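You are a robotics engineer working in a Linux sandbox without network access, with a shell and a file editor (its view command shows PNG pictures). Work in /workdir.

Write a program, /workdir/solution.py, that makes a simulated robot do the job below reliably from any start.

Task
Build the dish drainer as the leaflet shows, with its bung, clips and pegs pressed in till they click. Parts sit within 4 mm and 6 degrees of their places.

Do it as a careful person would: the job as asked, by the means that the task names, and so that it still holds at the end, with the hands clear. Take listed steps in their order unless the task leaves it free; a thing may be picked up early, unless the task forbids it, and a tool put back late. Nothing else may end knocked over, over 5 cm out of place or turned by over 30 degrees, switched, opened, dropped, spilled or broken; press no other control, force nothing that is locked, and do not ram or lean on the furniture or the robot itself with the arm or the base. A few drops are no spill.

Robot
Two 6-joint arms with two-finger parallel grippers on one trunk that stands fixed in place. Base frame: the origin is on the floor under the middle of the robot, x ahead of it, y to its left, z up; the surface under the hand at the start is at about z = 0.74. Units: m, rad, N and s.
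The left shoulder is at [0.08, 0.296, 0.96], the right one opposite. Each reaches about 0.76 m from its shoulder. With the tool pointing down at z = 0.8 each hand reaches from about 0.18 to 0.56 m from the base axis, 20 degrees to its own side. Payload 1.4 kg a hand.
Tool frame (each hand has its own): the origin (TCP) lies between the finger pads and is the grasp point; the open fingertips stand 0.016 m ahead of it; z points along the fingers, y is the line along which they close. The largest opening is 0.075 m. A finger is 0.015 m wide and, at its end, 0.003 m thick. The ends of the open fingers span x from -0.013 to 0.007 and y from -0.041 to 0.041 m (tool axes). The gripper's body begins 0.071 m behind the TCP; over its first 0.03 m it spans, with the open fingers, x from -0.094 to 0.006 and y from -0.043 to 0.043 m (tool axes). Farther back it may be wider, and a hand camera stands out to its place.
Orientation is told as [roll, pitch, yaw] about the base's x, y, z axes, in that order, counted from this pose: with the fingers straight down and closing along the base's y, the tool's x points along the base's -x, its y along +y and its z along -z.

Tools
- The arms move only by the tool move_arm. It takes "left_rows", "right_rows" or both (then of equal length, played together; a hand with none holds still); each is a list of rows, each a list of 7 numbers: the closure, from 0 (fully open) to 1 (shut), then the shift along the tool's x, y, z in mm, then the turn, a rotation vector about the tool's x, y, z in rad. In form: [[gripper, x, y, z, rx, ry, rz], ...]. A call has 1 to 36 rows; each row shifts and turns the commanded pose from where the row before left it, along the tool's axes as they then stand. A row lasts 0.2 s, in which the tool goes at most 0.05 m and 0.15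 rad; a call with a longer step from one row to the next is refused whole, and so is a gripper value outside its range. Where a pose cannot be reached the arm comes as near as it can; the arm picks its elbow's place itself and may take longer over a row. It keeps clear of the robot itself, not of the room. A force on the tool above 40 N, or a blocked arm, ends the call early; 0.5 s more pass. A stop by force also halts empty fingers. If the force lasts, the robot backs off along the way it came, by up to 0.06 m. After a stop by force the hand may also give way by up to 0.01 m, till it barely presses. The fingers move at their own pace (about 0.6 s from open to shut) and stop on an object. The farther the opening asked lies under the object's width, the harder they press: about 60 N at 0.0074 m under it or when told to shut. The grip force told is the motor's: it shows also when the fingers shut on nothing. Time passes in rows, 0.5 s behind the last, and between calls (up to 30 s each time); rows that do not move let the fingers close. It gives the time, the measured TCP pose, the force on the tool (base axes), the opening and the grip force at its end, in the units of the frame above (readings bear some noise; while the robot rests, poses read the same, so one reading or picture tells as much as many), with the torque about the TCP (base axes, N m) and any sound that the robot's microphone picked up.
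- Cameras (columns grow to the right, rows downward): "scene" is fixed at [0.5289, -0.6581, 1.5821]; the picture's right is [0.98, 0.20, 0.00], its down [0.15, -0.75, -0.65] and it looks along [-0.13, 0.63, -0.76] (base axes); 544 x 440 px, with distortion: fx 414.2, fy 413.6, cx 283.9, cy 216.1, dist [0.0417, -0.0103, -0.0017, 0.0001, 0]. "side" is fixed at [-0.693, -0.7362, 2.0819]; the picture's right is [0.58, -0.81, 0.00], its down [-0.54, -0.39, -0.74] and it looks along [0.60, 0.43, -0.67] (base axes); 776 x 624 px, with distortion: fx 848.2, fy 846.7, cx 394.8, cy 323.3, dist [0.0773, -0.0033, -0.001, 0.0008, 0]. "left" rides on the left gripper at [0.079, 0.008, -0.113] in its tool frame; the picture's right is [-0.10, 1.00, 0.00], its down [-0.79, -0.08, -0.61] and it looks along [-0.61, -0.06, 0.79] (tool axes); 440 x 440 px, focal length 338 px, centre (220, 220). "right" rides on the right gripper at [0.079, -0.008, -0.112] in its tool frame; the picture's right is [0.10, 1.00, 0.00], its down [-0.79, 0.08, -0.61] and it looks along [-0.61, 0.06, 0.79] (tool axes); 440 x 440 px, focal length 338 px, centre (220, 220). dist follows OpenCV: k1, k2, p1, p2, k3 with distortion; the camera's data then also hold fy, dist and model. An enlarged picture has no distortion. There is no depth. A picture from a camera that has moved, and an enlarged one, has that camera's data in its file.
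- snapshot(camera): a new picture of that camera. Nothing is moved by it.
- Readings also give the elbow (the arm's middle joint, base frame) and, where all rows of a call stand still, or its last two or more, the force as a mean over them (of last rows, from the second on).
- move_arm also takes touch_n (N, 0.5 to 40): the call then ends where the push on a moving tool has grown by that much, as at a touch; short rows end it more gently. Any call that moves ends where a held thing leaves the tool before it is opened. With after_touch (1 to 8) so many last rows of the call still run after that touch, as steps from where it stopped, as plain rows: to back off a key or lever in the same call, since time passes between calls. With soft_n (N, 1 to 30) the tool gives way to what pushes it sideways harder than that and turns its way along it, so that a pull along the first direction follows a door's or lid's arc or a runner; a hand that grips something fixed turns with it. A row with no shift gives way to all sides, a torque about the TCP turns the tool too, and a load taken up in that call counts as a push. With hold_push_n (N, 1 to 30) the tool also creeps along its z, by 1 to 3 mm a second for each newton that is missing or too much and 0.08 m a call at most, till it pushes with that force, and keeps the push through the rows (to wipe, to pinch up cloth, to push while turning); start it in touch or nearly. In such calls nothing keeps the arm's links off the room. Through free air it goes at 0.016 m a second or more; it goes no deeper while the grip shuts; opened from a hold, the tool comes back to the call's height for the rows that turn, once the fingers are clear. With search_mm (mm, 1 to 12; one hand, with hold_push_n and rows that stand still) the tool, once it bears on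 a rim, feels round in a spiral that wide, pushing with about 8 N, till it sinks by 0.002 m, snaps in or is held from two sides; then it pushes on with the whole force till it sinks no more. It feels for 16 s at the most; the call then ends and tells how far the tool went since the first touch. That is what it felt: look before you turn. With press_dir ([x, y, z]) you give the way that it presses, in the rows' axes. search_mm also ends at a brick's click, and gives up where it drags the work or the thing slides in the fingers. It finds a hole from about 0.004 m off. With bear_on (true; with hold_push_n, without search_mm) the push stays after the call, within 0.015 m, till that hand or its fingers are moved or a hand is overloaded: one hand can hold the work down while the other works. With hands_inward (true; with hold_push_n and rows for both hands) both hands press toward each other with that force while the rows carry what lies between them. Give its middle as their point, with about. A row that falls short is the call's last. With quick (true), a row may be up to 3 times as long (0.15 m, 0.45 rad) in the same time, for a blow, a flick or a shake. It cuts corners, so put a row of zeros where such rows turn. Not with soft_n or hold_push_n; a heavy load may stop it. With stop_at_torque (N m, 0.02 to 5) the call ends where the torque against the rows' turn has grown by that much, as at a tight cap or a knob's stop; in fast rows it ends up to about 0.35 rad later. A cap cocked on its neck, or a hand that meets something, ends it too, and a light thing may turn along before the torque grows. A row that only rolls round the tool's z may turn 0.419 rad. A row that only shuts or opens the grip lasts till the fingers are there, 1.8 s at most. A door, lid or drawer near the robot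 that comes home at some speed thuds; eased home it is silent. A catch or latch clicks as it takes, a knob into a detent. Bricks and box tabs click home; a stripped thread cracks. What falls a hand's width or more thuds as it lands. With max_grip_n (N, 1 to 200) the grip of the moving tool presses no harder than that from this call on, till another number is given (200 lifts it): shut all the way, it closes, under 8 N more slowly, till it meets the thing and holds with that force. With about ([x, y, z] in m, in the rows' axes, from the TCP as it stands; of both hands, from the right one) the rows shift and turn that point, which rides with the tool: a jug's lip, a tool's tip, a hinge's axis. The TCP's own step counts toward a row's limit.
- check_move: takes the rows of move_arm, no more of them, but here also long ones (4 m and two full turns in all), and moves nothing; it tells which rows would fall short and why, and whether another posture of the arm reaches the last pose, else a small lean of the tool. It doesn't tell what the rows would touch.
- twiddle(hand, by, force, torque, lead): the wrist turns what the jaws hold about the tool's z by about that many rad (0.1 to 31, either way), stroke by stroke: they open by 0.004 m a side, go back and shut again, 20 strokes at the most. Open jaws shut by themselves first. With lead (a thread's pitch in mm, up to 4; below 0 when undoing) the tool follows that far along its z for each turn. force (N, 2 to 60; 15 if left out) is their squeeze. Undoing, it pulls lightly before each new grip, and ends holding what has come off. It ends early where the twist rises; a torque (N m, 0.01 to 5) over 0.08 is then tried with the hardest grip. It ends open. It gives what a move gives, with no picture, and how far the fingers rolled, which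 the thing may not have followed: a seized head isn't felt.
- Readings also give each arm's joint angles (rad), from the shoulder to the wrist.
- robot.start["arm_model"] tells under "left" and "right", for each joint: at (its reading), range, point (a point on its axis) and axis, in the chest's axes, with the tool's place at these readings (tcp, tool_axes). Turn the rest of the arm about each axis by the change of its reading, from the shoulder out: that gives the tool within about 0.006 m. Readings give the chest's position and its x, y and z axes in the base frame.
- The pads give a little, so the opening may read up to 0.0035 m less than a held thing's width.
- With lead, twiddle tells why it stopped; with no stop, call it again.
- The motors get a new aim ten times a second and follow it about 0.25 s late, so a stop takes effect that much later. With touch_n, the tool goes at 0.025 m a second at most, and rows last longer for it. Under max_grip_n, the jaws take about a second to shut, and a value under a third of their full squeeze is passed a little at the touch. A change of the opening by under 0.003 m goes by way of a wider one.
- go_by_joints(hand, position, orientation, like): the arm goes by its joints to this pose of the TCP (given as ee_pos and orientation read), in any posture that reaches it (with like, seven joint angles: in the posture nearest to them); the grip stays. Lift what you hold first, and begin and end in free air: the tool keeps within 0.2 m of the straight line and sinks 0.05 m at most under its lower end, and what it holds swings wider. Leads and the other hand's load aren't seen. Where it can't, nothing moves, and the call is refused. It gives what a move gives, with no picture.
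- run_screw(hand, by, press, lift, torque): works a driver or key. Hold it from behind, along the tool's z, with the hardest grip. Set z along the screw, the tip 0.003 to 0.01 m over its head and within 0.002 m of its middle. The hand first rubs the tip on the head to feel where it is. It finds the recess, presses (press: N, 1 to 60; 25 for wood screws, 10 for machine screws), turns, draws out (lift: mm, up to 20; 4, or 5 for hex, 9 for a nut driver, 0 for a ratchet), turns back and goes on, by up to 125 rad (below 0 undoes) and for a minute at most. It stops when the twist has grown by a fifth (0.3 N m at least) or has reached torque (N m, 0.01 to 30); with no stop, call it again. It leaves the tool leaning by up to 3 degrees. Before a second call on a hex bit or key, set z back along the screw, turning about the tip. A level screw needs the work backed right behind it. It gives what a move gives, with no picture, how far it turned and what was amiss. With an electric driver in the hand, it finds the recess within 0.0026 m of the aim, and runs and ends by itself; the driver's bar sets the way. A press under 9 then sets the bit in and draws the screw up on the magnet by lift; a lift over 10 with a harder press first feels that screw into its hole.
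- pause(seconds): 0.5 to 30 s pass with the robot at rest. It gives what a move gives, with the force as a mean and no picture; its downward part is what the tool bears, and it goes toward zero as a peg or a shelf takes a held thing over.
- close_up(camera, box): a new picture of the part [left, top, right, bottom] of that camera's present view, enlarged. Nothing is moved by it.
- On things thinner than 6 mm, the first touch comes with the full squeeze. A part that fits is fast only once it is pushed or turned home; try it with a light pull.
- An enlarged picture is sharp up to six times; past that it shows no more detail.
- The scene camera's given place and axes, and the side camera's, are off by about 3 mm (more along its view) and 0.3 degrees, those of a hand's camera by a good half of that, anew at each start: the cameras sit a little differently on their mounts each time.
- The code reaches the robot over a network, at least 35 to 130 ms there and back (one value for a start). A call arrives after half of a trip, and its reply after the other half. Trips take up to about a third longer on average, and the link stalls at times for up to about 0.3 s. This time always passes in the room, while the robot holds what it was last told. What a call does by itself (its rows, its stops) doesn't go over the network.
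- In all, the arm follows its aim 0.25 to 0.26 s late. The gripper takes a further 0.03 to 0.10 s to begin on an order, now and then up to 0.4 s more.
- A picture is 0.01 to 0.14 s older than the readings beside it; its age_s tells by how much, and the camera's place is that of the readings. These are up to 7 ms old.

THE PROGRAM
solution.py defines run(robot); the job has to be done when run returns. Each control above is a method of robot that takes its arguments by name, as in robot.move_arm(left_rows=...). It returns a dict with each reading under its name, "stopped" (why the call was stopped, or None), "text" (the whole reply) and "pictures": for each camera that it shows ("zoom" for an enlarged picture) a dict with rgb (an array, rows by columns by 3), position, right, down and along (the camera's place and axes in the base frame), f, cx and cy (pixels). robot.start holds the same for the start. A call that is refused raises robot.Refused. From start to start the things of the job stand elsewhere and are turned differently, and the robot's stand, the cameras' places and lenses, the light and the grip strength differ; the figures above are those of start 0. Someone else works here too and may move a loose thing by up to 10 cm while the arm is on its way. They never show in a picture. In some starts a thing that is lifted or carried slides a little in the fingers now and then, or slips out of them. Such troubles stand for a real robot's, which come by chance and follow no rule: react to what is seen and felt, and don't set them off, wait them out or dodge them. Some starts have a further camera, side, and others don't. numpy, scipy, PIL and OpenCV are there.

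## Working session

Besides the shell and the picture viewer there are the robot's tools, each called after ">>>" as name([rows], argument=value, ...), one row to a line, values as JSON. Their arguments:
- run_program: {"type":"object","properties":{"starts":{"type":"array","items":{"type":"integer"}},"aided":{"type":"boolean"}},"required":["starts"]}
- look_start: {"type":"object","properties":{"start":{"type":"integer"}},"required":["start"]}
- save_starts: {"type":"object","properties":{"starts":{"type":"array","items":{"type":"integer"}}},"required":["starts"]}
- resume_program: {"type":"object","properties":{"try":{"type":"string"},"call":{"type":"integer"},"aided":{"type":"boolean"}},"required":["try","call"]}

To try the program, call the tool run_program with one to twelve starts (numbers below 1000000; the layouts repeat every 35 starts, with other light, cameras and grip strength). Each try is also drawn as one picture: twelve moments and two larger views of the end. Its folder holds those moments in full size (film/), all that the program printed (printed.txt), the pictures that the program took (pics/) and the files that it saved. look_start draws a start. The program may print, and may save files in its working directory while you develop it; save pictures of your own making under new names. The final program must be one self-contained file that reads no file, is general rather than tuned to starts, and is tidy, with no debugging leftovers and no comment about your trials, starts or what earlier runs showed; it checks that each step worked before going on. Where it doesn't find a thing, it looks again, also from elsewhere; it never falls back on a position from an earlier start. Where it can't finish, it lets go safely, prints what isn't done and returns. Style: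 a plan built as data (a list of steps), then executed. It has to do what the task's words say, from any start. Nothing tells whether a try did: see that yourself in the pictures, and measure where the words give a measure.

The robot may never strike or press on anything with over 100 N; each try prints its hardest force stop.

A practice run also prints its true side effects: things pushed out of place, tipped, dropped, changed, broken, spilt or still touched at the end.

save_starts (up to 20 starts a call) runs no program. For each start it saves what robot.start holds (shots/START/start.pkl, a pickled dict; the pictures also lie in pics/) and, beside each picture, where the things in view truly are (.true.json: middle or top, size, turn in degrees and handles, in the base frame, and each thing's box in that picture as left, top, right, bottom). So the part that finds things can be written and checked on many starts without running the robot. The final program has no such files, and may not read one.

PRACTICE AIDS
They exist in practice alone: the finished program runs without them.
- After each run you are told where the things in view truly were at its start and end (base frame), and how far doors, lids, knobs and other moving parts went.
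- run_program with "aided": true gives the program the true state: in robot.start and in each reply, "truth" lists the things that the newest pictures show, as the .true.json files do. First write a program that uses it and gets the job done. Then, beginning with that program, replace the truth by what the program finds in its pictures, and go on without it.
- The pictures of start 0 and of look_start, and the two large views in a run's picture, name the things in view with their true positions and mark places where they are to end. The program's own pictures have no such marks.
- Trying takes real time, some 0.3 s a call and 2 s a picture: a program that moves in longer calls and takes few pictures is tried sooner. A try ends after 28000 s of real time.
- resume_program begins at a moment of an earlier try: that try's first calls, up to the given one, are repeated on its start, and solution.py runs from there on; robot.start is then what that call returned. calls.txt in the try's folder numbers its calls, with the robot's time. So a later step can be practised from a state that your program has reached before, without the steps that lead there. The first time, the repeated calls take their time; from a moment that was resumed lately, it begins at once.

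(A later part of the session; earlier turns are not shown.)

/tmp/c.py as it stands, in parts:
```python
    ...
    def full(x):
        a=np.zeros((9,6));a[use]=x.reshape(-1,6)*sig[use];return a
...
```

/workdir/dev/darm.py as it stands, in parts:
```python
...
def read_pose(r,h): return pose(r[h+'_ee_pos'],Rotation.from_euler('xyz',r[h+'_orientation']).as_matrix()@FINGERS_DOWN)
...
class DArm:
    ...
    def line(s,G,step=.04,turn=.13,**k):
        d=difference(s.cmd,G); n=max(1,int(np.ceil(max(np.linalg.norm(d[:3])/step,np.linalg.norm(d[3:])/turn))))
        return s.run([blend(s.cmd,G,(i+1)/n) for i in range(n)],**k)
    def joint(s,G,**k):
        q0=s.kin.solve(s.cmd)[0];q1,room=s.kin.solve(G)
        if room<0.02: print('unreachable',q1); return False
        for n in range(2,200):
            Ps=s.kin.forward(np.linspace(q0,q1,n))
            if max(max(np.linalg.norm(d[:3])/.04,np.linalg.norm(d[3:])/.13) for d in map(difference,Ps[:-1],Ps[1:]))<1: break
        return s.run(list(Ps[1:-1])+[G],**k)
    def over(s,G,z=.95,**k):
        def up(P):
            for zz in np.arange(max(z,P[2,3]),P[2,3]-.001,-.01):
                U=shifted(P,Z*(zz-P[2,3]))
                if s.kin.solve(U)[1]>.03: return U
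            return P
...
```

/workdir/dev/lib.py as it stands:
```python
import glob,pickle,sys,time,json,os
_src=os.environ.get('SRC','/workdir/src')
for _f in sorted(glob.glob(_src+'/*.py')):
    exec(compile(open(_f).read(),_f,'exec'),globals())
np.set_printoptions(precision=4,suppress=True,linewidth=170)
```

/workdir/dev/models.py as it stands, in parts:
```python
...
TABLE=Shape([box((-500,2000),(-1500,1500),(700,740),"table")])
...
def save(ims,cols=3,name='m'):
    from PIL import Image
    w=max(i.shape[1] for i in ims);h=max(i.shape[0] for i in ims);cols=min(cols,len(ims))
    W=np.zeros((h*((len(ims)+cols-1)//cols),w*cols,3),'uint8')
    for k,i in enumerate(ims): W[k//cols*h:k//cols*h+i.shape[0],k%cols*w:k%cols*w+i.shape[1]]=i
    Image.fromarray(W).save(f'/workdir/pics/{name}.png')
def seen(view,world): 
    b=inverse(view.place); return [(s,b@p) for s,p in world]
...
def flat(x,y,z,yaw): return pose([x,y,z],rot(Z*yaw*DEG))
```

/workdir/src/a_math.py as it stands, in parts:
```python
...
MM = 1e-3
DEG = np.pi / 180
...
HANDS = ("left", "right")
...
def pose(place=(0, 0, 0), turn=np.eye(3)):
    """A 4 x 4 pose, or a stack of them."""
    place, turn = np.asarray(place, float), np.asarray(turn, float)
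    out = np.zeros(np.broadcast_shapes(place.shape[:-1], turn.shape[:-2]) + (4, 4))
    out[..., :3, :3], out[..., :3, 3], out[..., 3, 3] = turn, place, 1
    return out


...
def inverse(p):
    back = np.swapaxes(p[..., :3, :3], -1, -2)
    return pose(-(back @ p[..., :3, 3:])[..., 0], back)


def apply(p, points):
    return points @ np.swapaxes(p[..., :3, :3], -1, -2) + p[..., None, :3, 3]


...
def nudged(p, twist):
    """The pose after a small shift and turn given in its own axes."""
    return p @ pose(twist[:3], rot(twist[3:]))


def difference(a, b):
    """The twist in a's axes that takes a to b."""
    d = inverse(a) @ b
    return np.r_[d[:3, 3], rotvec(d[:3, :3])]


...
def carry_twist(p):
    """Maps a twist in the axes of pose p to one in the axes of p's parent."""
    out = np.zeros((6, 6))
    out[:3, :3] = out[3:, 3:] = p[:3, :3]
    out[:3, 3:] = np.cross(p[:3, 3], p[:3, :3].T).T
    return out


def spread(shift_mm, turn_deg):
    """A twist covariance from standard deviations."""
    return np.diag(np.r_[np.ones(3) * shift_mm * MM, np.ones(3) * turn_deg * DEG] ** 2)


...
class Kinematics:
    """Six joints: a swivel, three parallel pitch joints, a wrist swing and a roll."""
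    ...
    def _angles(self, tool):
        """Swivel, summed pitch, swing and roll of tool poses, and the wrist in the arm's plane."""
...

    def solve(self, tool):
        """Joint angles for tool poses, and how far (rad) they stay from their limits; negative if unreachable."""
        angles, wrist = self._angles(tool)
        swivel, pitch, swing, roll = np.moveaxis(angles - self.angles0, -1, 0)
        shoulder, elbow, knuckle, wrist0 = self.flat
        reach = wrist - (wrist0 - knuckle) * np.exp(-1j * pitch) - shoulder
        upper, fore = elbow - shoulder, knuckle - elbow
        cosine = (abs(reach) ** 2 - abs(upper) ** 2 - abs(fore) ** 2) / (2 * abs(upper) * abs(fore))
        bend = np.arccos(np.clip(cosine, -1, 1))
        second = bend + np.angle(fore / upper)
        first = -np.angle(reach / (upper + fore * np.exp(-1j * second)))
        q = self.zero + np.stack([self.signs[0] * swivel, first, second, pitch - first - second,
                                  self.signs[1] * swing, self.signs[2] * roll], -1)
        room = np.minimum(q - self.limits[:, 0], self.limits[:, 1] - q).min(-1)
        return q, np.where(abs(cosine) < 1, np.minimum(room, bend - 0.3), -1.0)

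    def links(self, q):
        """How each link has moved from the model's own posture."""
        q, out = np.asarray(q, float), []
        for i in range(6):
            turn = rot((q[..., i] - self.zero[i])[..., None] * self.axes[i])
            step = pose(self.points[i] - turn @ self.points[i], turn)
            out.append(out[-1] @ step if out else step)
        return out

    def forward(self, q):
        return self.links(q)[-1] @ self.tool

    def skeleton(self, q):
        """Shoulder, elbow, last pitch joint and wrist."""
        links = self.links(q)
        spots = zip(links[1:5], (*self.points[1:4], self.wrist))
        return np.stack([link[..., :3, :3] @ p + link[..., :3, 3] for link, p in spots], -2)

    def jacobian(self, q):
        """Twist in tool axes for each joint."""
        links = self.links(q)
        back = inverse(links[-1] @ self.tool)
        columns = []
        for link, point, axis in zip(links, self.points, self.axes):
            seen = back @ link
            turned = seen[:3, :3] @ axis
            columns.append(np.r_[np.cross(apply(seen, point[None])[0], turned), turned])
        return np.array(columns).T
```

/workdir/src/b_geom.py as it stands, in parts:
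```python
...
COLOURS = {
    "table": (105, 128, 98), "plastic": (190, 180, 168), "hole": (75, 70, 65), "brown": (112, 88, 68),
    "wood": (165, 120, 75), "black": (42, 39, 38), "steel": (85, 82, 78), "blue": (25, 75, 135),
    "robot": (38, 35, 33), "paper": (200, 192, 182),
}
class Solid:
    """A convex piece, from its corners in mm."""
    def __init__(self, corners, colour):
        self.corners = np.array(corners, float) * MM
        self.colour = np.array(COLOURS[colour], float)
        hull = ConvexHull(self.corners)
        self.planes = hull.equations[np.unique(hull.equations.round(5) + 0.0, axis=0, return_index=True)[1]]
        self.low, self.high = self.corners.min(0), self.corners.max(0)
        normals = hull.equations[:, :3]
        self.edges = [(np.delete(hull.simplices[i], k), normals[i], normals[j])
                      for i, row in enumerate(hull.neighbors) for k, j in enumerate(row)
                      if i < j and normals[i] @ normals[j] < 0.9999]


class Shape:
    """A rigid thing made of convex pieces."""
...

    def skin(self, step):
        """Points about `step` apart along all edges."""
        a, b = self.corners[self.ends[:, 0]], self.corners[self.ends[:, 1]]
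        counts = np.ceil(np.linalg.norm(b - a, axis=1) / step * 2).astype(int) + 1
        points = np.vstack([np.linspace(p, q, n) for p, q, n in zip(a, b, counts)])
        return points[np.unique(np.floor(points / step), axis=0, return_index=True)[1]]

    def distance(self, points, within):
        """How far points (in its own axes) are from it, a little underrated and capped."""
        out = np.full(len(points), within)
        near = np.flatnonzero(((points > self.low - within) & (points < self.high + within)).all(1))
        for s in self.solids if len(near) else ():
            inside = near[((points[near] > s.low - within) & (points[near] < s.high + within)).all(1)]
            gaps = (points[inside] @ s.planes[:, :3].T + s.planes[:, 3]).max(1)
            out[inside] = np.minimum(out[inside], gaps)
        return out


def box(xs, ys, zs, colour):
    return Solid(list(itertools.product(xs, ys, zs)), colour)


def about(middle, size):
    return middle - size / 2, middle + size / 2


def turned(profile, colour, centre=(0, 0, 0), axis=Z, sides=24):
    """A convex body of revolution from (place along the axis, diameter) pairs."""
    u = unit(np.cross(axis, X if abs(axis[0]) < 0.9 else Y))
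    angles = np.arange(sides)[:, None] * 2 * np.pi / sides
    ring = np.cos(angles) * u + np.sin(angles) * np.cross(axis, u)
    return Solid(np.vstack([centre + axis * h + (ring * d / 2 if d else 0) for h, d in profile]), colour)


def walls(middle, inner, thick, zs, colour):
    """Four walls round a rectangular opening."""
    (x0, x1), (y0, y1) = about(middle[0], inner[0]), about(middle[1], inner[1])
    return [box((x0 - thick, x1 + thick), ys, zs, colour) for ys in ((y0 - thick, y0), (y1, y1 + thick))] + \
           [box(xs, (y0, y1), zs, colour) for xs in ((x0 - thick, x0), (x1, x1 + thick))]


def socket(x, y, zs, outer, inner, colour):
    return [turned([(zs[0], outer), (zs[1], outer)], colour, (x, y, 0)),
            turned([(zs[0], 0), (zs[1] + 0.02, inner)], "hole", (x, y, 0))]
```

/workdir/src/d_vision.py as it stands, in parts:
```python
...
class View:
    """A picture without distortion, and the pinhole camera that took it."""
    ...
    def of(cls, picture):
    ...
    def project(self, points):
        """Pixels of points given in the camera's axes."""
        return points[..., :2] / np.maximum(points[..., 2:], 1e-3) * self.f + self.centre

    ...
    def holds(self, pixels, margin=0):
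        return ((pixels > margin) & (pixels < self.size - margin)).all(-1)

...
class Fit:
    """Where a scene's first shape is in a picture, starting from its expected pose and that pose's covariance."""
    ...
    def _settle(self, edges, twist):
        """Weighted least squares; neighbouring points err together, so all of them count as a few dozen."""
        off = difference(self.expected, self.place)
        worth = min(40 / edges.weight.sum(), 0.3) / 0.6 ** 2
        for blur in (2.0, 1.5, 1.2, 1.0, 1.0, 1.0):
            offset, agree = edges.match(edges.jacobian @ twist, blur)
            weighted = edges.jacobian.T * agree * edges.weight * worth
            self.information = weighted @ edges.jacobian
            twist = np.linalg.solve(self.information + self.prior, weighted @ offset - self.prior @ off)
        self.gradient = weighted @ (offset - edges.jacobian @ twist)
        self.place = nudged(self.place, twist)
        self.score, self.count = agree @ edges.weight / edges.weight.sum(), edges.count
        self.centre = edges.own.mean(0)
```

```bash
cd /workdir && python - <<'EOF'
import re
s=open('src/b_geom.py').read()
old=s[s.index('    def skin(self, step):'):s.index('    def distance(self')]
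new='''    def skin(self, step):
        """Points about `step` apart all over its faces."""
        points = []
        for a, b, c in np.vstack([s.corners[s.triangles] for s in self.solids]):
            a, b, c = np.roll([a, b, c], -np.linalg.norm([b - c, c - a, a - b], axis=1).argmin(), 0)
            down, over = (np.linspace(0, 1, int(np.linalg.norm(v) / step * 1.5) + 2) for v in (b - a, c - b))
            points.append((a + down[:, None, None] * (b - a + over[:, None] * (c - b))).reshape(-1, 3))
        points = np.vstack([self.corners] + points)
        cells = np.floor((points - self.low) / step).astype(int) @ [1, 1 << 12, 1 << 24]
        return points[np.unique(cells, return_index=True)[1]]

'''
s=s.replace(old,new)
s=s.replace('''        self.colour = np.array(COLOURS[colour], float)
        hull = ConvexHull(self.corners)
''','''        self.material, self.colour = colour, np.array(COLOURS[colour], float)
        hull = ConvexHull(self.corners)
        self.triangles = hull.simplices
''')
open('src/b_geom.py','w').write(s)
EOF
cat > src/c_parts.py <<'EOF'

# ---------------------------------------------------------------- the kit, in mm
# Each part has its origin at the middle of its foot and lies as in the finished drainer:
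# x from the low end of the sides to the high end, y from the pegs to the pot.

FLOOR = 2.5
SLOT_Y, SLOT_TOP = 105, 24
SOCKET_Y, SOCKET_XS, SOCKET_TOP = -147.1, (75, 25, -25, -75), 15.5
DRAIN_X, DRAIN_TOP = -45, 8.5
POCKET_Y, POCKET_TOP = 145.5, 16.5
LOW_NOTCHES, LOW_BED, LOW_TOP = (1.1, -25, -51.1, -77.2), 36, 49
HIGH_NOTCHES, HIGH_BED, HIGH_TOP = (78.3, 54.3, 30.3), 107, 120
BOARD, CRADLE_ROD_Z = 8, 21
HOLDER_SLOTS, HOLDER_PEGS, HOLDER_PEG_Y, HOLDER_DIVIDER = (65, 0), (82.5, 27.5, -27.5, -82.5), -69.6, (-160, -60)


def comb(ends, notches, bed, top):
    """The teeth of a side, their corners chamfered."""
    marks = [ends[0], *(x for notch in sorted(notches) for x in about(notch, 11)), ends[1]]
    return [Solid([(x, y, z) for y in (-4, 4) for x, z in
                   ((a, bed), (b, bed), (a, top - 1.6), (b, top - 1.6),
                    (a + 1.6 * (a != ends[0]), top), (b - 1.6 * (b != ends[1]), top))], "brown")
            for a, b in zip(marks[::2], marks[1::2])]


def clip(length, leg_x):
    return [box(about(0, length), (-7.3, 7.3), (10.3, 18), "black")] + \
           [box(about(x, 8.7), (side * 4.4, side * 7.3), (0, 10.3), "black") for x in (-leg_x, leg_x) for side in (-1, 1)]


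def handle():
    path = [(29.1, 18, 0)] + [(17.4 + 11.7 * np.cos(a), 33 + 11.7 * np.sin(a), a) for a in np.linspace(0, np.pi / 2, 4)]
    path += [(-x, z, np.pi - a) for x, z, a in path[::-1]]
    angles = np.arange(12)[:, None] * np.pi / 6
    rings = [(x, 0, z) + 4.9 * (np.cos(angles) * (np.cos(a), 0, np.sin(a)) + np.sin(angles) * Y) for x, z, a in path]
    return [Solid(np.vstack(pair), "black") for pair in zip(rings, rings[1:])]


TRAY = Shape([box((-105, 105), (-176.1, 176.1), (0, FLOOR), "plastic"),
              *walls((0, 0), (204, 346.2), 3, (FLOOR, 11.2), "plastic"),
              *(w for y in (SLOT_Y, -SLOT_Y) for w in walls((0, y), (181.2, 9.1), 4.6, (FLOOR, SLOT_TOP), "plastic")),
              *(s for x in SOCKET_XS for s in socket(x, SOCKET_Y, (FLOOR, SOCKET_TOP), 19.5, 8.4, "plastic")),
              *socket(DRAIN_X, 0, (FLOOR, DRAIN_TOP), 29.5, 16.5, "plastic"),
              *walls((0, POCKET_Y), (97.5, 47.6), 2.8, (FLOOR, POCKET_TOP), "plastic")])
HOLDER = Shape([box((-199, 102), (-100, 90), (0, BOARD), "wood"),
                *(w for y in HOLDER_SLOTS for w in walls((0, y), (182, 9.5), 4.7, (BOARD, 22.6), "wood")),
                *(turned([(BOARD, 21.8), (21, 21.8)], "wood", (x, HOLDER_PEG_Y, 0)) for x in HOLDER_PEGS),
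                *walls(HOLDER_DIVIDER, (4.5, 41), 3.5, (BOARD, 23), "wood")])
CRADLE = Shape([box((-145, 145), (-84, 84), (0, BOARD), "wood"),
                *(box((-145, 145), about(y, 10), (BOARD, 16), "wood") for y in (-74, 74)),
                *(box(np.clip(about(x, 29), -145, 145), about(y, 10), (16, 23), "wood")
                  for x in range(-140, 141, 40) for y in (-74, 74))])
SIDE = Shape([box((-90, 90), (-4, 4), (0, LOW_BED), "brown"), box((18.4, 90), (-4, 4), (LOW_BED, HIGH_BED), "brown"),
              *comb((-90, 18.4), LOW_NOTCHES, LOW_BED, LOW_TOP), *comb((18.4, 90), HIGH_NOTCHES, HIGH_BED, HIGH_TOP)])
ROD = Shape([turned([(-110.5, 10), (110.5, 10)], "steel", axis=Y),
             *(turned([(end * 110.5, 13), (end * 115.5, 13)], "black", axis=Y) for end in (-1, 1))])
LONG_CLIP = Shape(clip(104, 25.6))
HANDLE_CLIP = Shape(clip(72, 12.1) + handle())
BUNG = Shape([turned([(0, 16), (6.2, 16)], "blue"), turned([(6.2, 26), (9, 26)], "blue"),
              turned([(9, 12), (23, 12), (24, 10)], "blue")])
PEG = Shape([turned([(0, 8), (13, 8)], "brown"), turned([(13, 15), (16, 15)], "brown"),
             turned([(16, 12), (95.3, 12), (100, 7.3)], "brown")])
POT = Shape([box((-48, 48), (-23, 23), (0, 3), "plastic"), *walls((0, 0), (90.2, 40.2), 2.9, (3, 84.5), "plastic"),
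             *(box((a * 2.2, a * 5.9), (b * 16.3, b * 20.1), (3, 80.7), "plastic") for a in (-1, 1) for b in (-1, 1))])
DIVIDER = Shape([box((-1.5, 1.5), (-19.5, 19.5), (0, 100), "brown")])


# ---------------------------------------------------------------- the gripper, in tool axes

def finger(side):
    """A finger, its pad lying in the plane y = 0."""
    tip, knee, root, top = ([(x, side * y, z) for x in xs for y in ys] for z, xs, ys in (
        (16, (-6.5, 6.2), (0, 2.7)), (-7.5, (-27, 6.2), (0.4, 6.3)),
        (-50.5, (-68, 6.6), (4.4, 23.6)), (-58, (-74, 6.6), (4.4, 24))))
    return Shape([Solid(tip + knee, "robot"), Solid(knee + root, "robot"), Solid(root + top, "robot"),
                  box((-97, -60), (side * 4, side * 24), (-67, -50), "robot"),
                  box((-94, 6.6), (-side * 38, side * 24), (-68, -58), "robot")])


FINGERS = {side: finger(side) for side in (-1, 1)}
PALM = Shape([box((-94, 6), (-43, 43), (-85, -68), "robot"), box((-95, -75), (-15, 15), (-107, -84), "robot"),
              turned([(-85, 58), (-200, 58)], "robot", (-44, 0, 0), sides=12)])
HAND_CAMERA = Shape([box((72, 101), (-21, 21), (-136, -107), "robot"), box((-20, 80), (-12, 12), (-135, -112), "robot")])
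EOF
cat > dev/stat.py <<'EOF'
from lib import *
from models import draw,save,seen,flat
KS={'rack side':(SIDE,90,60),'rack rod':(ROD,90,0),'cutlery pot':(POT,90,42.5),'pot divider':(DIVIDER,90,50),'drain bung':(BUNG,0,12),'long clip':(LONG_CLIP,90,9),'handle clip':(HANDLE_CLIP,90,25)}
def truth(n):
    out=[]
    for f in glob.glob(f'/workdir/shots/{n}/pics/*.true.json'):
        for t in json.load(open(f))['things']:
            if any(o[0]==t['name'] and np.linalg.norm(o[3]-t['centre'])<.002 for o in out): continue
            s,dy,dz=KS[t['name']]
            out.append((t['name'],s,flat(*(np.array(t['centre'])-Z*dz*MM),t['yaw']+dy),np.array(t['centre'])))
    return out
def start(n): return pickle.load(open(f'/workdir/shots/{n}/start.pkl','rb'))
EOF
mv dev/stat.py dev/tr.py
cd dev && python - <<'EOF'
from tr import *
L=pickle.load(open('../runs/007_start0/log.pkl','rb'))
for l in L[:2]: print({k:v for k,v in l['pic'].items() if k!='rgb'},l['box'])
ims=[]
for n in range(12):
    v=View.of(start(n)['pictures']['scene'])
    ims.append(cv2.resize(np.clip(v.image,0,255).astype('uint8'),(400,324),interpolation=cv2.INTER_AREA))
save(ims,4)
EOF
```

```text
{'position': array([ 0.5289, -0.6581,  1.5821]), 'right': array([0.9798, 0.2001, 0.    ]), 'down': array([ 0.1529, -0.7486, -0.6451]), 'along': array([-0.1291,  0.6321, -0.7641]), 'f': 414.2, 'cx': 283.9, 'cy': 216.1, 'fy': 413.6, 'dist': array([ 0.0417, -0.0103, -0.0017,  0.0001,  0.    ]), 'model': 'radial', 'age_s': 0.076} None
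{'position': array([ 0.5289, -0.6581,  1.5821]), 'right': array([0.9798, 0.2001, 0.    ]), 'down': array([ 0.1529, -0.7486, -0.6451]), 'along': array([-0.1291,  0.6321, -0.7641]), 'f': 1135.5, 'cx': 194.1, 'cy': 211.2, 'age_s': 0.109} [213, 139, 412, 300]
```

View /workdir/pics/m.png

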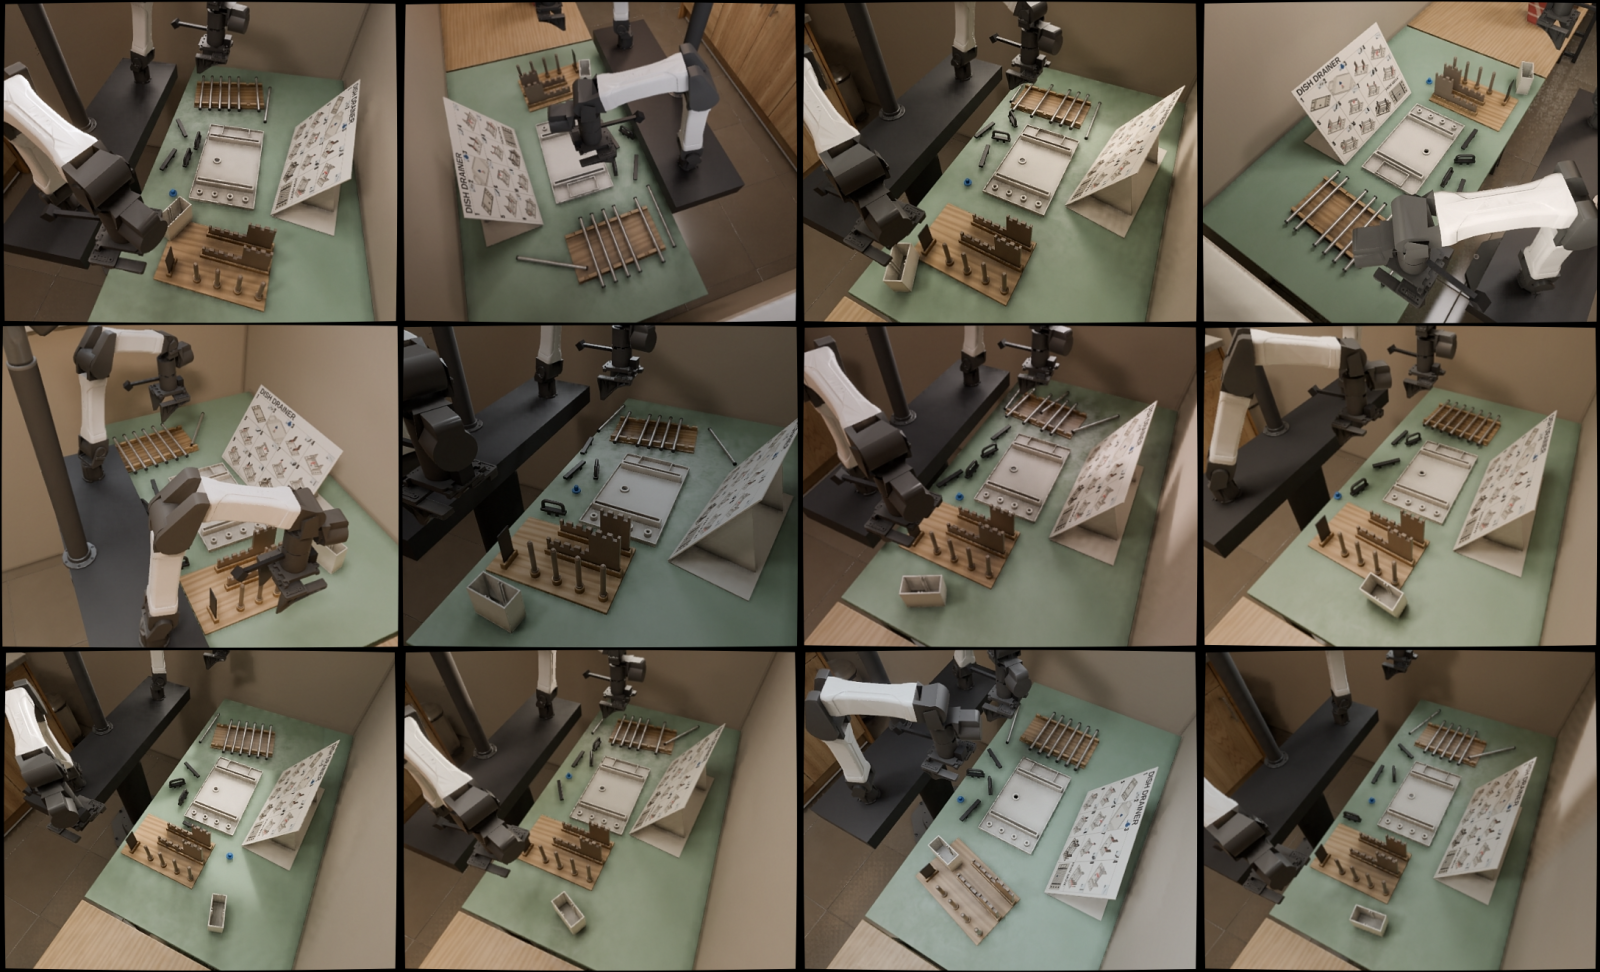

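```bash
cd /workdir/dev && python - <<'EOF'
from tr import *
# hand-picked pixels (undistorted scene, start 0..11) are avoided: use clustering of table-region pixels instead
import colorsys
def tablecol(v):
    im=cv2.GaussianBlur(v.image,(0,0),1.0)+8
    L=np.log(im); green=L[...,1]-(L[...,0]+L[...,2])/2
    g=np.stack(np.meshgrid(np.arange(.25,.85,.01),np.arange(-.45,.5,.01)),-1).reshape(-1,2)
    u=v.project(apply(inverse(v.place),np.c_[g,np.full(len(g),.74)])); u=u[v.holds(u,2)].astype(int)
    c=L[u[:,1],u[:,0]]; gr=green[u[:,1],u[:,0]]
    return L,np.median(c[gr>np.percentile(gr,75)],0),u
ims=[]
for n in range(12):
    v=View.of(start(n)['pictures']['scene']); L,t,u=tablecol(v)
    D=L-t
    F=np.stack([D[...,1]-(D[...,0]+D[...,2])/2,D[...,0]-D[...,2],D.mean(2)],-1)
    out={}
    for name,s,p,c in truth(n):
        px=v.project(apply(inverse(v.place),apply(p,s.middle[None])))
        if v.holds(px,2)[0]: out.setdefault(name,[]).append(F[int(px[0,1]),int(px[0,0])])
    print(n,np.exp(t).round(),{k[-6:]:np.median(x,0).round(2).tolist() for k,x in out.items()})
    f=F[u[:,1],u[:,0]]
    im=np.full((260,300,3),255,'uint8')
    for a,(x,y) in zip(f,u):
        cv2.circle(im,(int(100+a[1]*200),int(40-a[0]*500)),1,[int(k) for k in v.image[y,x]],-1)
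    cv2.line(im,(100,0),(100,260),(0,0,255));cv2.line(im,(0,40),(300,40),(0,0,255))
    ims.append(im)
save(ims,4)
EOF
```

```text
0 [125. 133. 112.] {'k side': [-0.03999999910593033, 0.25, -0.17000000178813934], 'ck rod': [-0.10000000149011612, 0.2800000011920929, -0.33000001311302185], 'ry pot': [-0.10999999940395355, 0.18000000715255737, -0.5], 'ivider': [-0.09000000357627869, 0.46000000834465027, -1.059999942779541], 'n bung': [-0.019999999552965164, -1.0299999713897705, -0.4399999976158142], 'g clip': [-0.11999999731779099, 0.0, -0.27000001072883606], 'e clip': [-0.11999999731779099, 0.029999999329447746, -0.7400000095367432]}
1 [108. 115.  98.] {'k side': [-0.07000000029802322, 0.5199999809265137, -0.12999999523162842], 'ck rod': [-0.11999999731779099, 0.05000000074505806, 0.1599999964237213], 'ry pot': [-0.11999999731779099, 0.019999999552965164, 0.23999999463558197], 'ivider': [-0.019999999552965164, 0.2199999988079071, -0.5899999737739563], 'n bung': [-0.12999999523162842, -0.05999999865889549, -0.8899999856948853], 'g clip': [-0.11999999731779099, 0.05000000074505806, -0.28999999165534973], 'e clip': [-0.10000000149011612, 0.029999999329447746, -0.6700000166893005]}
2 [126. 134. 108.] {'k side': [-0.09000000357627869, 0.17000000178813934, -0.11999999731779099], 'ck rod': [-0.11999999731779099, 0.20999999344348907, 0.15000000596046448], 'ry pot': [-0.09000000357627869, 0.18000000715255737, -0.7400000095367432], 'ivider': [-0.07000000029802322, 0.5299999713897705, -1.4199999570846558], 'n bung': [0.029999999329447746, -1.2699999809265137, -1.0], 'g clip': [-0.11999999731779099, -0.009999999776482582, -0.12999999523162842], 'e clip': [-0.10999999940395355, -0.029999999329447746, 0.029999999329447746]}
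3 [135. 147. 124.] {'k side': [-0.07000000029802322, 0.5400000214576721, -0.3799999952316284], 'ck rod': [-0.11999999731779099, 0.05999999865889549, 0.10000000149011612], 'ry pot': [-0.10000000149011612, 0.05000000074505806, 0.25999999046325684], 'ivider': [-0.029999999329447746, 0.07999999821186066, -0.30000001192092896], 'n bung': [0.07999999821186066, -1.2100000381469727, -0.5799999833106995], 'g clip': [-0.11999999731779099, 0.05000000074505806, -0.25999999046325684], 'e clip': [-0.09000000357627869, 0.05000000074505806, -0.8100000023841858]}
4 [144. 152. 130.] {'k side': [-0.05999999865889549, 0.03999999910593033, -0.5], 'ck rod': [-0.10000000149011612, 0.20999999344348907, -0.25999999046325684], 'ry pot': [-0.05999999865889549, 0.14000000059604645, 0.0], 'ivider': [-0.05999999865889549, 0.41999998688697815, -0.9200000166893005], 'n bung': [-0.10999999940395355, 0.03999999910593033, -0.36000001430511475], 'g clip': [-0.09000000357627869, 0.17000000178813934, -0.6899999976158142], 'e clip': [-0.10000000149011612, 0.10999999940395355, -0.28999999165534973]}
5 [ 94. 105.  95.] {'k side': [-0.05000000074505806, 0.33000001311302185, -0.4099999964237213], 'ck rod': [-0.10000000149011612, 0.11999999731779099, -0.23999999463558197], 'ry pot': [-0.10000000149011612, 0.07000000029802322, 0.12999999523162842], 'ivider': [-0.07999999821186066, 0.41999998688697815, -1.350000023841858], 'n bung': [-0.05000000074505806, -0.9900000095367432, -0.8999999761581421], 'g clip': [-0.029999999329447746, 0.019999999552965164, -0.7900000214576721], 'e clip': [-0.10000000149011612, 0.029999999329447746, -0.8100000023841858]}
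6 [105. 109.  91.] {'k side': [-0.07999999821186066, 0.18000000715255737, -0.07999999821186066], 'ck rod': [-0.12999999523162842, 0.0, 0.12999999523162842], 'ry pot': [-0.10999999940395355, 0.029999999329447746, 0.3499999940395355], 'ivider': [-0.10000000149011612, 0.3799999952316284, -1.2000000476837158], 'n bung': [0.07999999821186066, -1.3700000047683716, -0.8299999833106995], 'g clip': [-0.07999999821186066, -0.0, -1.0099999904632568], 'e clip': [-0.05000000074505806, -0.05000000074505806, -0.6399999856948853]}
7 [129. 134. 109.] {'k side': [-0.07000000029802322, 0.11999999731779099, 0.18000000715255737], 'ck rod': [-0.10000000149011612, 0.28999999165534973, -0.4000000059604645], 'ry pot': [-0.10999999940395355, 0.019999999552965164, 0.17000000178813934], 'ivider': [-0.05000000074505806, 0.5199999809265137, -1.2400000095367432], 'n bung': [-0.019999999552965164, -1.0299999713897705, -0.5699999928474426], 'g clip': [0.009999999776482582, 0.07000000029802322, -1.0299999713897705], 'e clip': [-0.05999999865889549, 0.05000000074505806, -1.0099999904632568]}
8 [114. 121. 100.] {'k side': [-0.10000000149011612, 0.18000000715255737, 0.2199999988079071], 'ck rod': [-0.10000000149011612, 0.20999999344348907, -0.11999999731779099], 'ry pot': [-0.09000000357627869, 0.03999999910593033, 0.10000000149011612], 'ivider': [-0.03999999910593033, 0.5400000214576721, -1.100000023841858], 'n bung': [-0.019999999552965164, -0.7400000095367432, 0.029999999329447746], 'g clip': [-0.09000000357627869, 0.2199999988079071, -0.4300000071525574], 'e clip': [-0.05000000074505806, 0.019999999552965164, -0.9900000095367432]}
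9 [130. 137. 113.] {'k side': [-0.09000000357627869, 0.2199999988079071, -0.27000001072883606], 'ck rod': [-0.10999999940395355, 0.12999999523162842, -0.38999998569488525], 'ry pot': [-0.10999999940395355, 0.019999999552965164, 0.15000000596046448], 'ivider': [-0.05999999865889549, 0.5, -1.3899999856948853], 'n bung': [-0.019999999552965164, -0.6000000238418579, -0.41999998688697815], 'g clip': [-0.05999999865889549, 0.07999999821186066, -0.7400000095367432], 'e clip': [-0.07999999821186066, 0.10000000149011612, -0.8199999928474426]}
10 [112. 127. 113.] {'k side': [-0.12999999523162842, 0.1899999976158142, -0.12999999523162842], 'ck rod': [-0.11999999731779099, 0.1599999964237213, -0.09000000357627869], 'ry pot': [-0.11999999731779099, 0.009999999776482582, 0.3499999940395355], 'ivider': [-0.09000000357627869, 0.41999998688697815, -0.9599999785423279], 'n bung': [0.05999999865889549, -1.309999942779541, -0.8100000023841858], 'g clip': [-0.10000000149011612, 0.0, -0.8199999928474426], 'e clip': [-0.10999999940395355, -0.009999999776482582, -0.8299999833106995]}
11 [122. 134. 117.] {'k side': [-0.07999999821186066, 0.23000000417232513, -0.20999999344348907], 'ck rod': [-0.10999999940395355, 0.10999999940395355, -0.019999999552965164], 'ry pot': [-0.10000000149011612, 0.07000000029802322, -0.05000000074505806], 'ivider': [-0.05000000074505806, 0.5, -1.3700000047683716], 'n bung': [0.019999999552965164, -1.0800000429153442, -0.7400000095367432], 'g clip': [-0.03999999910593033, -0.0, -0.7099999785423279], 'e clip': [-0.07999999821186066, 0.009999999776482582, -0.7900000214576721]}
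```

View /workdir/pics/m.png

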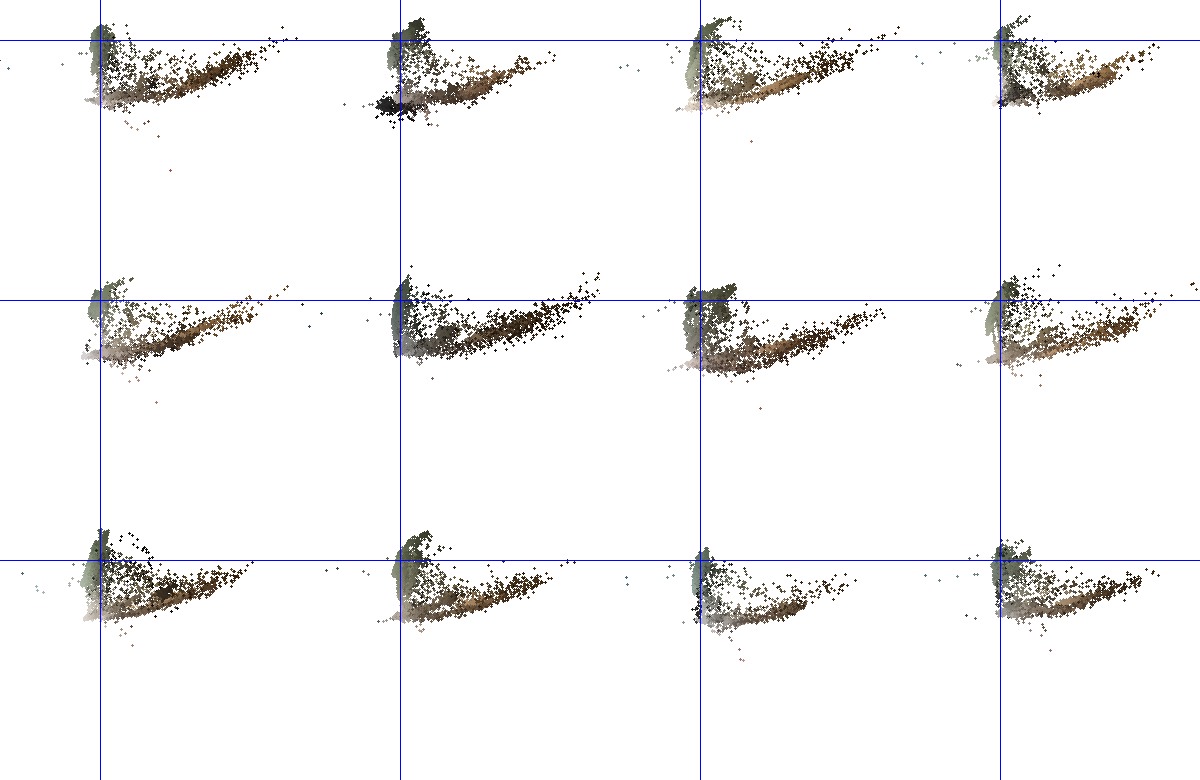

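```bash
cd /workdir && python - <<'EOF'
s=open('src/d_vision.py').read()
s=s.replace('''        worth = min(40 / edges.weight.sum(), 0.3) / 0.6 ** 2
''','''        model_error = 0.3 * MM * edges.view.f / np.median(edges.points[:, 2])
        worth = min(40 / edges.weight.sum(), 0.3) / (0.5 ** 2 + model_error ** 2)
''')
open('src/d_vision.py','w').write(s)
s=open('src/a_math.py').read()
old=s[s.index('    def solve(self, tool):'):s.index('    def links(self')]
new='''    def solve(self, tool):
        """Joint angles for tool poses; the elbow comes out straight where a pose is too far away."""
        angles, wrist = self._angles(tool)
        swivel, pitch, swing, roll = np.moveaxis(angles - self.angles0, -1, 0)
        shoulder, elbow, knuckle, wrist0 = self.flat
        reach = wrist - (wrist0 - knuckle) * np.exp(-1j * pitch) - shoulder
        upper, fore = elbow - shoulder, knuckle - elbow
        cosine = (abs(reach) ** 2 - abs(upper) ** 2 - abs(fore) ** 2) / (2 * abs(upper) * abs(fore))
        second = np.arccos(np.clip(cosine, -1, 1)) + np.angle(fore / upper)
        first = -np.angle(reach / (upper + fore * np.exp(-1j * second)))
        return self.zero + np.stack([self.signs[0] * swivel, first, second, pitch - first - second,
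                                     self.signs[1] * swing, self.signs[2] * roll], -1)

    def room(self, q):
        """How far (rad) postures stay from the joints' limits and from a stretched elbow."""
        shoulder, elbow, knuckle, _ = self.flat
        bend = q[..., 2] - self.zero[2] - np.angle((knuckle - elbow) / (elbow - shoulder))
        return np.minimum(np.minimum(q - self.limits[:, 0], self.limits[:, 1] - q).min(-1), bend - 0.3)

'''
s=s.replace(old,new)
s=s.replace('''    def jacobian(self, q):''','''    def gravity(self, q):
        """The torque (N m) that the arm's own weight puts on each joint."""
        spots, tool = self.skeleton(q), self.forward(q)
        weights = [(1, 1.2, spots[..., 0:2, :].mean(-2)), (2, 0.9, spots[..., 1:3, :].mean(-2)),
                   (3, 0.45, spots[..., 3, :]), (4, 0.95, (tool @ [-0.042, 0, -0.112, 1])[..., :3])]
        torques = []
        for i, link in enumerate(self.links(q)):
            point, axis = (link @ np.r_[self.points[i], 1])[..., :3], link[..., :3, :3] @ self.axes[i]
            lever = sum((mass * (middle - point) for last, mass, middle in weights if last >= i), 0 * point)
            torques.append((np.cross(lever, -9.81 * Z) * axis).sum(-1))
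        return np.stack(torques, -1)

    def jacobian(self, q):''')
open('src/a_math.py','w').write(s)
s=open('dev/darm.py').read()
s=s.replace("s.kin.solve(s.cmd)[0];q1,room=s.kin.solve(G)","s.kin.solve(s.cmd);q1=s.kin.solve(G);room=s.kin.room(q1)").replace("s.kin.solve(U)[1]","s.kin.room(s.kin.solve(U))")
open('dev/darm.py','w').write(s)
EOF
cat > src/e_belief.py <<'EOF'

# ---------------------------------------------------------------- what is believed to be where

class Belief:
    """One Kalman filter over all that is known only roughly: cameras, arms and things."""

    SIZE = 260

    def __init__(self):
        self.covariance = np.zeros((self.SIZE, self.SIZE))
        self.members, self.used = [], 0

    def enrol(self, member, size):
        self.members.append(member)
        self.used += size
        return slice(self.used - size, self.used)

    def doubt(self, frame, seen_from):
        """A frame's pose in another's axes, and its covariance."""
        relative, slope = self._relate(frame, seen_from)
        return relative, slope @ self.covariance @ slope.T

    def learn(self, frame, seen_from, measured, information, gradient=np.zeros(6)):
        """Take in a measurement of one frame's pose in another's axes."""
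        relative, slope = self._relate(frame, seen_from)
        off = difference(relative, measured)
        curved = np.linalg.norm(off[3:]) * np.diag([0.2, 0.2, 0.2, 1, 1, 1]) * 0.05
        soften = np.linalg.inv(np.eye(6) + information @ curved ** 2)
        pull, information = soften @ (information @ off + gradient), soften @ information
        shared = self.covariance @ slope.T
        gain = shared @ np.linalg.inv(np.eye(6) + information @ slope @ shared)
        self.covariance -= gain @ information @ shared.T
        self.covariance = (self.covariance + self.covariance.T) / 2
        step = gain @ pull
        for member in self.members:
            member.correct(step[member.span])

    @staticmethod
    def _relate(frame, seen_from):
        relative = inverse(seen_from.place) @ frame.place
        return relative, frame.slope() - carry_twist(inverse(relative)) @ seen_from.slope()


class Frame:
    """An uncertain pose that rides on a parent frame, or on none."""

    def __init__(self, belief, parent=None, local=np.eye(4), covariance=np.zeros((6, 6))):
        self.belief, self.span = belief, belief.enrol(self, 6)
        self.reset(parent, local, covariance)

    @property
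    def place(self):
        return self.local if self.parent is None else self.parent.place @ self.local

    def slope(self):
        """How its twist depends on the filter's state."""
        out = np.zeros((6, Belief.SIZE))
        out[:, self.span] = np.eye(6)
        return out if self.parent is None else out + carry_twist(inverse(self.local)) @ self.parent.slope()

    def correct(self, step):
        self.local = nudged(self.local, step)

    def reset(self, parent, local, covariance):
        self.parent, self.local = parent, local
        self.belief.covariance[self.span] = self.belief.covariance[:, self.span] = 0
        self.loosen(covariance)

    def loosen(self, covariance):
        self.belief.covariance[self.span, self.span] += covariance

    def hand_to(self, parent):
        """Let it ride on another frame from now on."""
        self.local, slope = self.belief._relate(self, parent)
        self.parent, covariance = parent, self.belief.covariance
        shared = slope @ covariance
        covariance[self.span], covariance[:, self.span] = shared, shared.T
        covariance[self.span, self.span] = shared @ slope.T


class Hand:
    """Where a gripper truly is, given its motors' angles: each joint is offset, sags, and has play."""

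    WANDER = np.array([0.16, 0.14, 0.14, 0.2, 0.2, 0.25]) * DEG
    OFFSET = np.array([1, 1.5, 1.5, 3, 2, 2]) * DEG
    SAG = np.array([0, 0.03, 0.05, 0.4, 0.4, 0]) * DEG
    SLACK = np.array([0, 0, 0, 0.15, 0.15, 0]) * DEG

    def __init__(self, belief, kinematics, q):
        self.belief, self.kinematics, self.span = belief, kinematics, belief.enrol(self, 24)
        self.foot = Frame(belief, None, pose(kinematics.base), spread(8, 0.6))
        self.errors = np.r_[np.zeros(12), self.SAG, self.SLACK]
        doubts = np.r_[self.WANDER, self.OFFSET, self.SAG * 0.6 + 0.04 * DEG, self.SLACK * 0.7]
        belief.covariance[self.span, self.span] = np.diag(doubts ** 2)
        self.q = q
        self.moved(q)

    def _causes(self, q):
        torque = self.kinematics.gravity(q)
        return np.stack([np.ones_like(q), np.ones_like(q), torque, np.tanh(torque / 0.08)], -2)

    def _bend(self, causes):
        return (causes * self.errors.reshape(4, 6)).sum(-2)

    @property
    def stand(self):
        return self.foot.place @ pose(-self.kinematics.base)

    def true_joints(self, q):
        return q + self._bend(self._causes(q))

    def pose_at(self, q):
        return self.stand @ self.kinematics.forward(self.true_joints(q))

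    def joints_for(self, places):
        """The motor angles that truly give these tool poses, and the room they leave."""
        true = self.kinematics.solve(inverse(self.stand) @ places)
        q = true - self._bend(self._causes(true))
        q = true - self._bend(self._causes(q))
        return q, np.minimum(self.kinematics.room(q), self.kinematics.room(true) + 0.1)

    @property
    def place(self):
        if self._place is None:
            self._place = self.stand @ self.kinematics.forward(self.q + self._bend(self.causes))
        return self._place

    def slope(self):
        out = carry_twist(inverse(self.place) @ self.foot.place) @ self.foot.slope()
        jacobian = self.kinematics.jacobian(self.q + self._bend(self.causes))
        out[:, self.span] = np.hstack([jacobian * cause for cause in self.causes])
        return out

    def correct(self, step):
        self.errors, self._place = self.errors + step, None

    def moved(self, q, kept=1.0):
        """New motor angles; `kept` tells how much of the joints' present play outlasts the move."""
        kept *= np.exp(-abs(q - self.q).sum() / (60 * DEG))
        own, covariance = slice(self.span.start, self.span.start + 6), self.belief.covariance
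        self.errors[:6] *= kept
        covariance[own] *= kept
        covariance[:, own] *= kept
        covariance[own, own] += np.diag((1 - kept ** 2) * self.WANDER ** 2)
        self.q, self.causes, self._place = q, self._causes(q), None
EOF
cd dev && cat > t_cal.py <<'EOF'
from darm import *
L=pickle.load(open('../runs/007_start0/log.pkl','rb')); S=pickle.load(open('../runs/007_start0/start.pkl','rb'))
B=Belief(); table=Frame(B,None,pose([0,0,.74]),np.diag([0,0,1e-6,0,0,0]))
tray=Frame(B,table,flat(.466,.031,0,0),spread(np.array([5,5,.1]),np.array([.02,.02,2])))
cams={};hands={}
for c in ('scene','side'): cams[c]=Frame(B,None,View.of(S['pictures'][c]).place,spread(np.array([3,3,5]),.3))
for h in HANDS:
    k=Kinematics(S['arm_model'][h],pose(S['chest position'])); P=read_pose(S,h)
    hands[h]=Hand(B,k,k.solve(P)); cams[h]=Frame(B,hands[h],inverse(P)@View.of(S['pictures'][h]).place,spread(np.array([2,2,3]),.2))
gap={h:.075 for h in HANDS}
def robot(h): return [(FINGERS[s],hands[h].place@pose([0,s*gap[h]/2,0])) for s in(-1,1)]+[(PALM,hands[h].place)]
for l in L:
    if l['tag'] not in('tray','cal','small'): continue
    c=l['cam']; v=View.of(l['pic']); oth=[(TABLE,np.eye(4))]
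    if c in HANDS:
        H=hands[c]; H.moved(H.kinematics.solve(read_pose(l['read'][c],c)),.4 if l['tag']=='cal' else .8); oth+=robot(c)
    v.place=cams[c].place
    rel,cov=B.doubt(tray,cams[c])
    t=time.time(); f=Fit(v,[(TRAY,rel)]+seen(v,oth),cov)
    if f.score<.45:
        for k in range(8):
            g=Fit(v,[(TRAY,nudged(rel,np.random.multivariate_normal(np.zeros(6),cov)))]+seen(v,oth),cov/2)
            if g.score>f.score: f=g
            if f.score>.5: break
    d=difference(rel,f.place); 
    tip=difference(inverse(rel)@inverse(cams[c].local),inverse(f.place)@inverse(cams[c].local)) if c in HANDS else d
    print(c,l['tag'],'%.2f'%f.score,f.count,'sur %.1f'%f.surprise,(tip[:3]*1e3).round(1),(tip[3:]/DEG).round(2),'%.2fs'%(time.time()-t))
    if f.score>.45: B.learn(tray,cams[c],f.place,f.information,f.gradient)
for h in HANDS: print(hands[h].errors.reshape(4,6)/DEG,difference(pose(hands[h].kinematics.base),hands[h].foot.place)*np.r_[[1e3]*3,[1/DEG]*3])
print(tray.place)
EOF
python t_cal.py | awk 'NR<=22 || NR>=46 && NR<=58 || NR>84'
```

```text
scene tray 0.88 500 sur 1.2 [-2.5 -0.1  3.2] [-0.07 -0.08 -0.18] 0.10s
side tray 0.74 500 sur 0.7 [-0.3  2.9  1.3] [0.19 0.06 0.01] 0.12s
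left cal 0.82 500 sur 2.1 [-10.9   1.    8.9] [-3.62 -1.33  1.24] 0.15s
left cal 0.72 500 sur 2.0 [-5.4  1.8  2.3] [-0.1  -0.01  0.07] 0.10s
left cal 0.79 500 sur 1.8 [2.9 2.4 1.8] [-0.32  0.16 -0.11] 0.07s
left cal 0.66 500 sur 1.4 [-1.2 -3.2 -0.7] [ 0.43 -0.21  0.11] 0.08s
left cal 0.76 435 sur 1.0 [-0.6  0.5  1. ] [-0.14  0.04 -0.15] 0.06s
left small 0.77 418 sur 1.1 [-0.4 -0.7 -0.1] [ 0.06 -0.01  0.14] 0.04s
left small 0.76 415 sur 1.4 [-1.  -0.3 -0.5] [-0.07 -0.14  0.09] 0.04s
left small 0.75 432 sur 0.4 [-0.1 -0.2  0.1] [-0.03  0.04  0.05] 0.04s
left small 0.75 430 sur 0.5 [-0.1  0.2 -0.1] [-0.08 -0.03 -0.06] 0.04s
left small 0.76 413 sur 1.8 [0.8 1.1 0.3] [-0.12  0.07 -0.21] 0.04s
left cal 0.75 500 sur 1.2 [ 1.3 -0.9  0.4] [-0.03  0.29  0.13] 0.06s
left cal 0.77 500 sur 1.0 [ 0.9  0.1 -0.1] [ 0.   -0.16 -0.19] 0.06s
left cal 0.81 500 sur 1.0 [-0.2  1.2 -0.4] [-0.14  0.09 -0.02] 0.06s
left cal 0.80 500 sur 0.8 [ 0.5  1.1 -0.1] [-0.05  0.08  0.02] 0.06s
left cal 0.74 500 sur 1.0 [ 0.7 -0.7 -0.6] [0.04 0.04 0.2 ] 0.05s
left small 0.75 500 sur 1.3 [-0.2  0.7  0.4] [-0.09  0.04 -0.2 ] 0.04s
left small 0.74 500 sur 1.7 [ 0.7 -1.1  0.1] [0.06 0.05 0.22] 0.04s
left small 0.74 500 sur 0.6 [ 0.  -0.4 -0.3] [ 0.01 -0.03  0.03] 0.04s
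left small 0.74 500 sur 0.8 [ 0.1  0.1 -0.4] [-0.01  0.01 -0.04] 0.04s
left small 0.75 500 sur 0.4 [ 0.  -0.1 -0.1] [-0.04 -0.02  0.05] 0.04s
right cal 0.87 500 sur 0.7 [-0.5 -0.5 -0.7] [ 0.05 -0.17 -0.23] 0.09s
right cal 0.81 500 sur 1.0 [-1.4 -1.  -1. ] [-0.05 -0.21  0.08] 0.10s
right cal 0.80 500 sur 0.8 [-0.8  0.3  0.1] [-0.05 -0.21 -0.08] 0.06s
right cal 0.81 354 sur 1.0 [1.9 0.5 0.6] [-0.08  0.17  0.18] 0.06s
right small 0.80 358 sur 2.2 [-1.7  0.1 -0.5] [-0.02 -0.21 -0.14] 0.04s
right small 0.80 351 sur 1.0 [ 0.8 -0.   0.3] [-0.01  0.09  0.06] 0.04s
right small 0.80 354 sur 0.9 [-0.6 -0.1 -0.4] [ 0.   -0.08 -0.09] 0.04s
right small 0.80 357 sur 0.3 [-0.1  0.  -0.1] [ 0.   -0.03 -0.01] 0.04s
right small 0.81 355 sur 1.9 [ 1.3 -0.1  0.5] [0.01 0.16 0.25] 0.04s
right cal 0.81 500 sur 1.0 [ 0.  -0.5  0.3] [ 0.04  0.06 -0.24] 0.06s
right cal 0.85 500 sur 0.8 [-0.3  1.   1. ] [-0.13  0.13 -0.24] 0.05s
right cal 0.78 500 sur 1.5 [ 2.8  1.4 -0.7] [-0.13  0.08 -0.06] 0.09s
right cal 0.79 500 sur 0.5 [-0.7  0.1 -0. ] [ 0.01 -0.02 -0.05] 0.06s
right cal 0.75 500 sur 0.6 [0.4 0.6 0. ] [-0.03 -0.03 -0.12] 0.06s
right cal 0.79 500 sur 0.9 [ 0.7  0.3 -0.6] [-0.08  0.13 -0.1 ] 0.06s
[[ 0.0102 -0.0151 -0.0017  0.0145 -0.0578  0.055 ]
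 [ 0.1303  0.3447  0.3538  3.553   0.8533 -1.0824]
 [ 0.      0.0129  0.0345  0.253   0.3663  0.    ]
 [ 0.      0.      0.      0.1501  0.1077  0.    ]] [18.3709 -2.5513 -4.165   0.0851 -0.8391 -0.0488]
[[ 0.0495 -0.0699  0.0032  0.0158 -0.0888 -0.0567]
 [-0.0318 -0.2938  0.2945 -1.006  -0.0487 -1.2184]
 [ 0.      0.0597  0.0455  0.3371  0.4053  0.    ]
 [ 0.      0.      0.      0.101   0.135   0.    ]] [-0.8585 -1.0007 -1.0122 -0.1305 -0.6182 -0.0113]
[[ 1.      0.0017  0.      0.461 ]
 [-0.0017  1.      0.      0.0333]
 [-0.     -0.      1.      0.7403]
 [ 0.      0.      0.      1.    ]]
```

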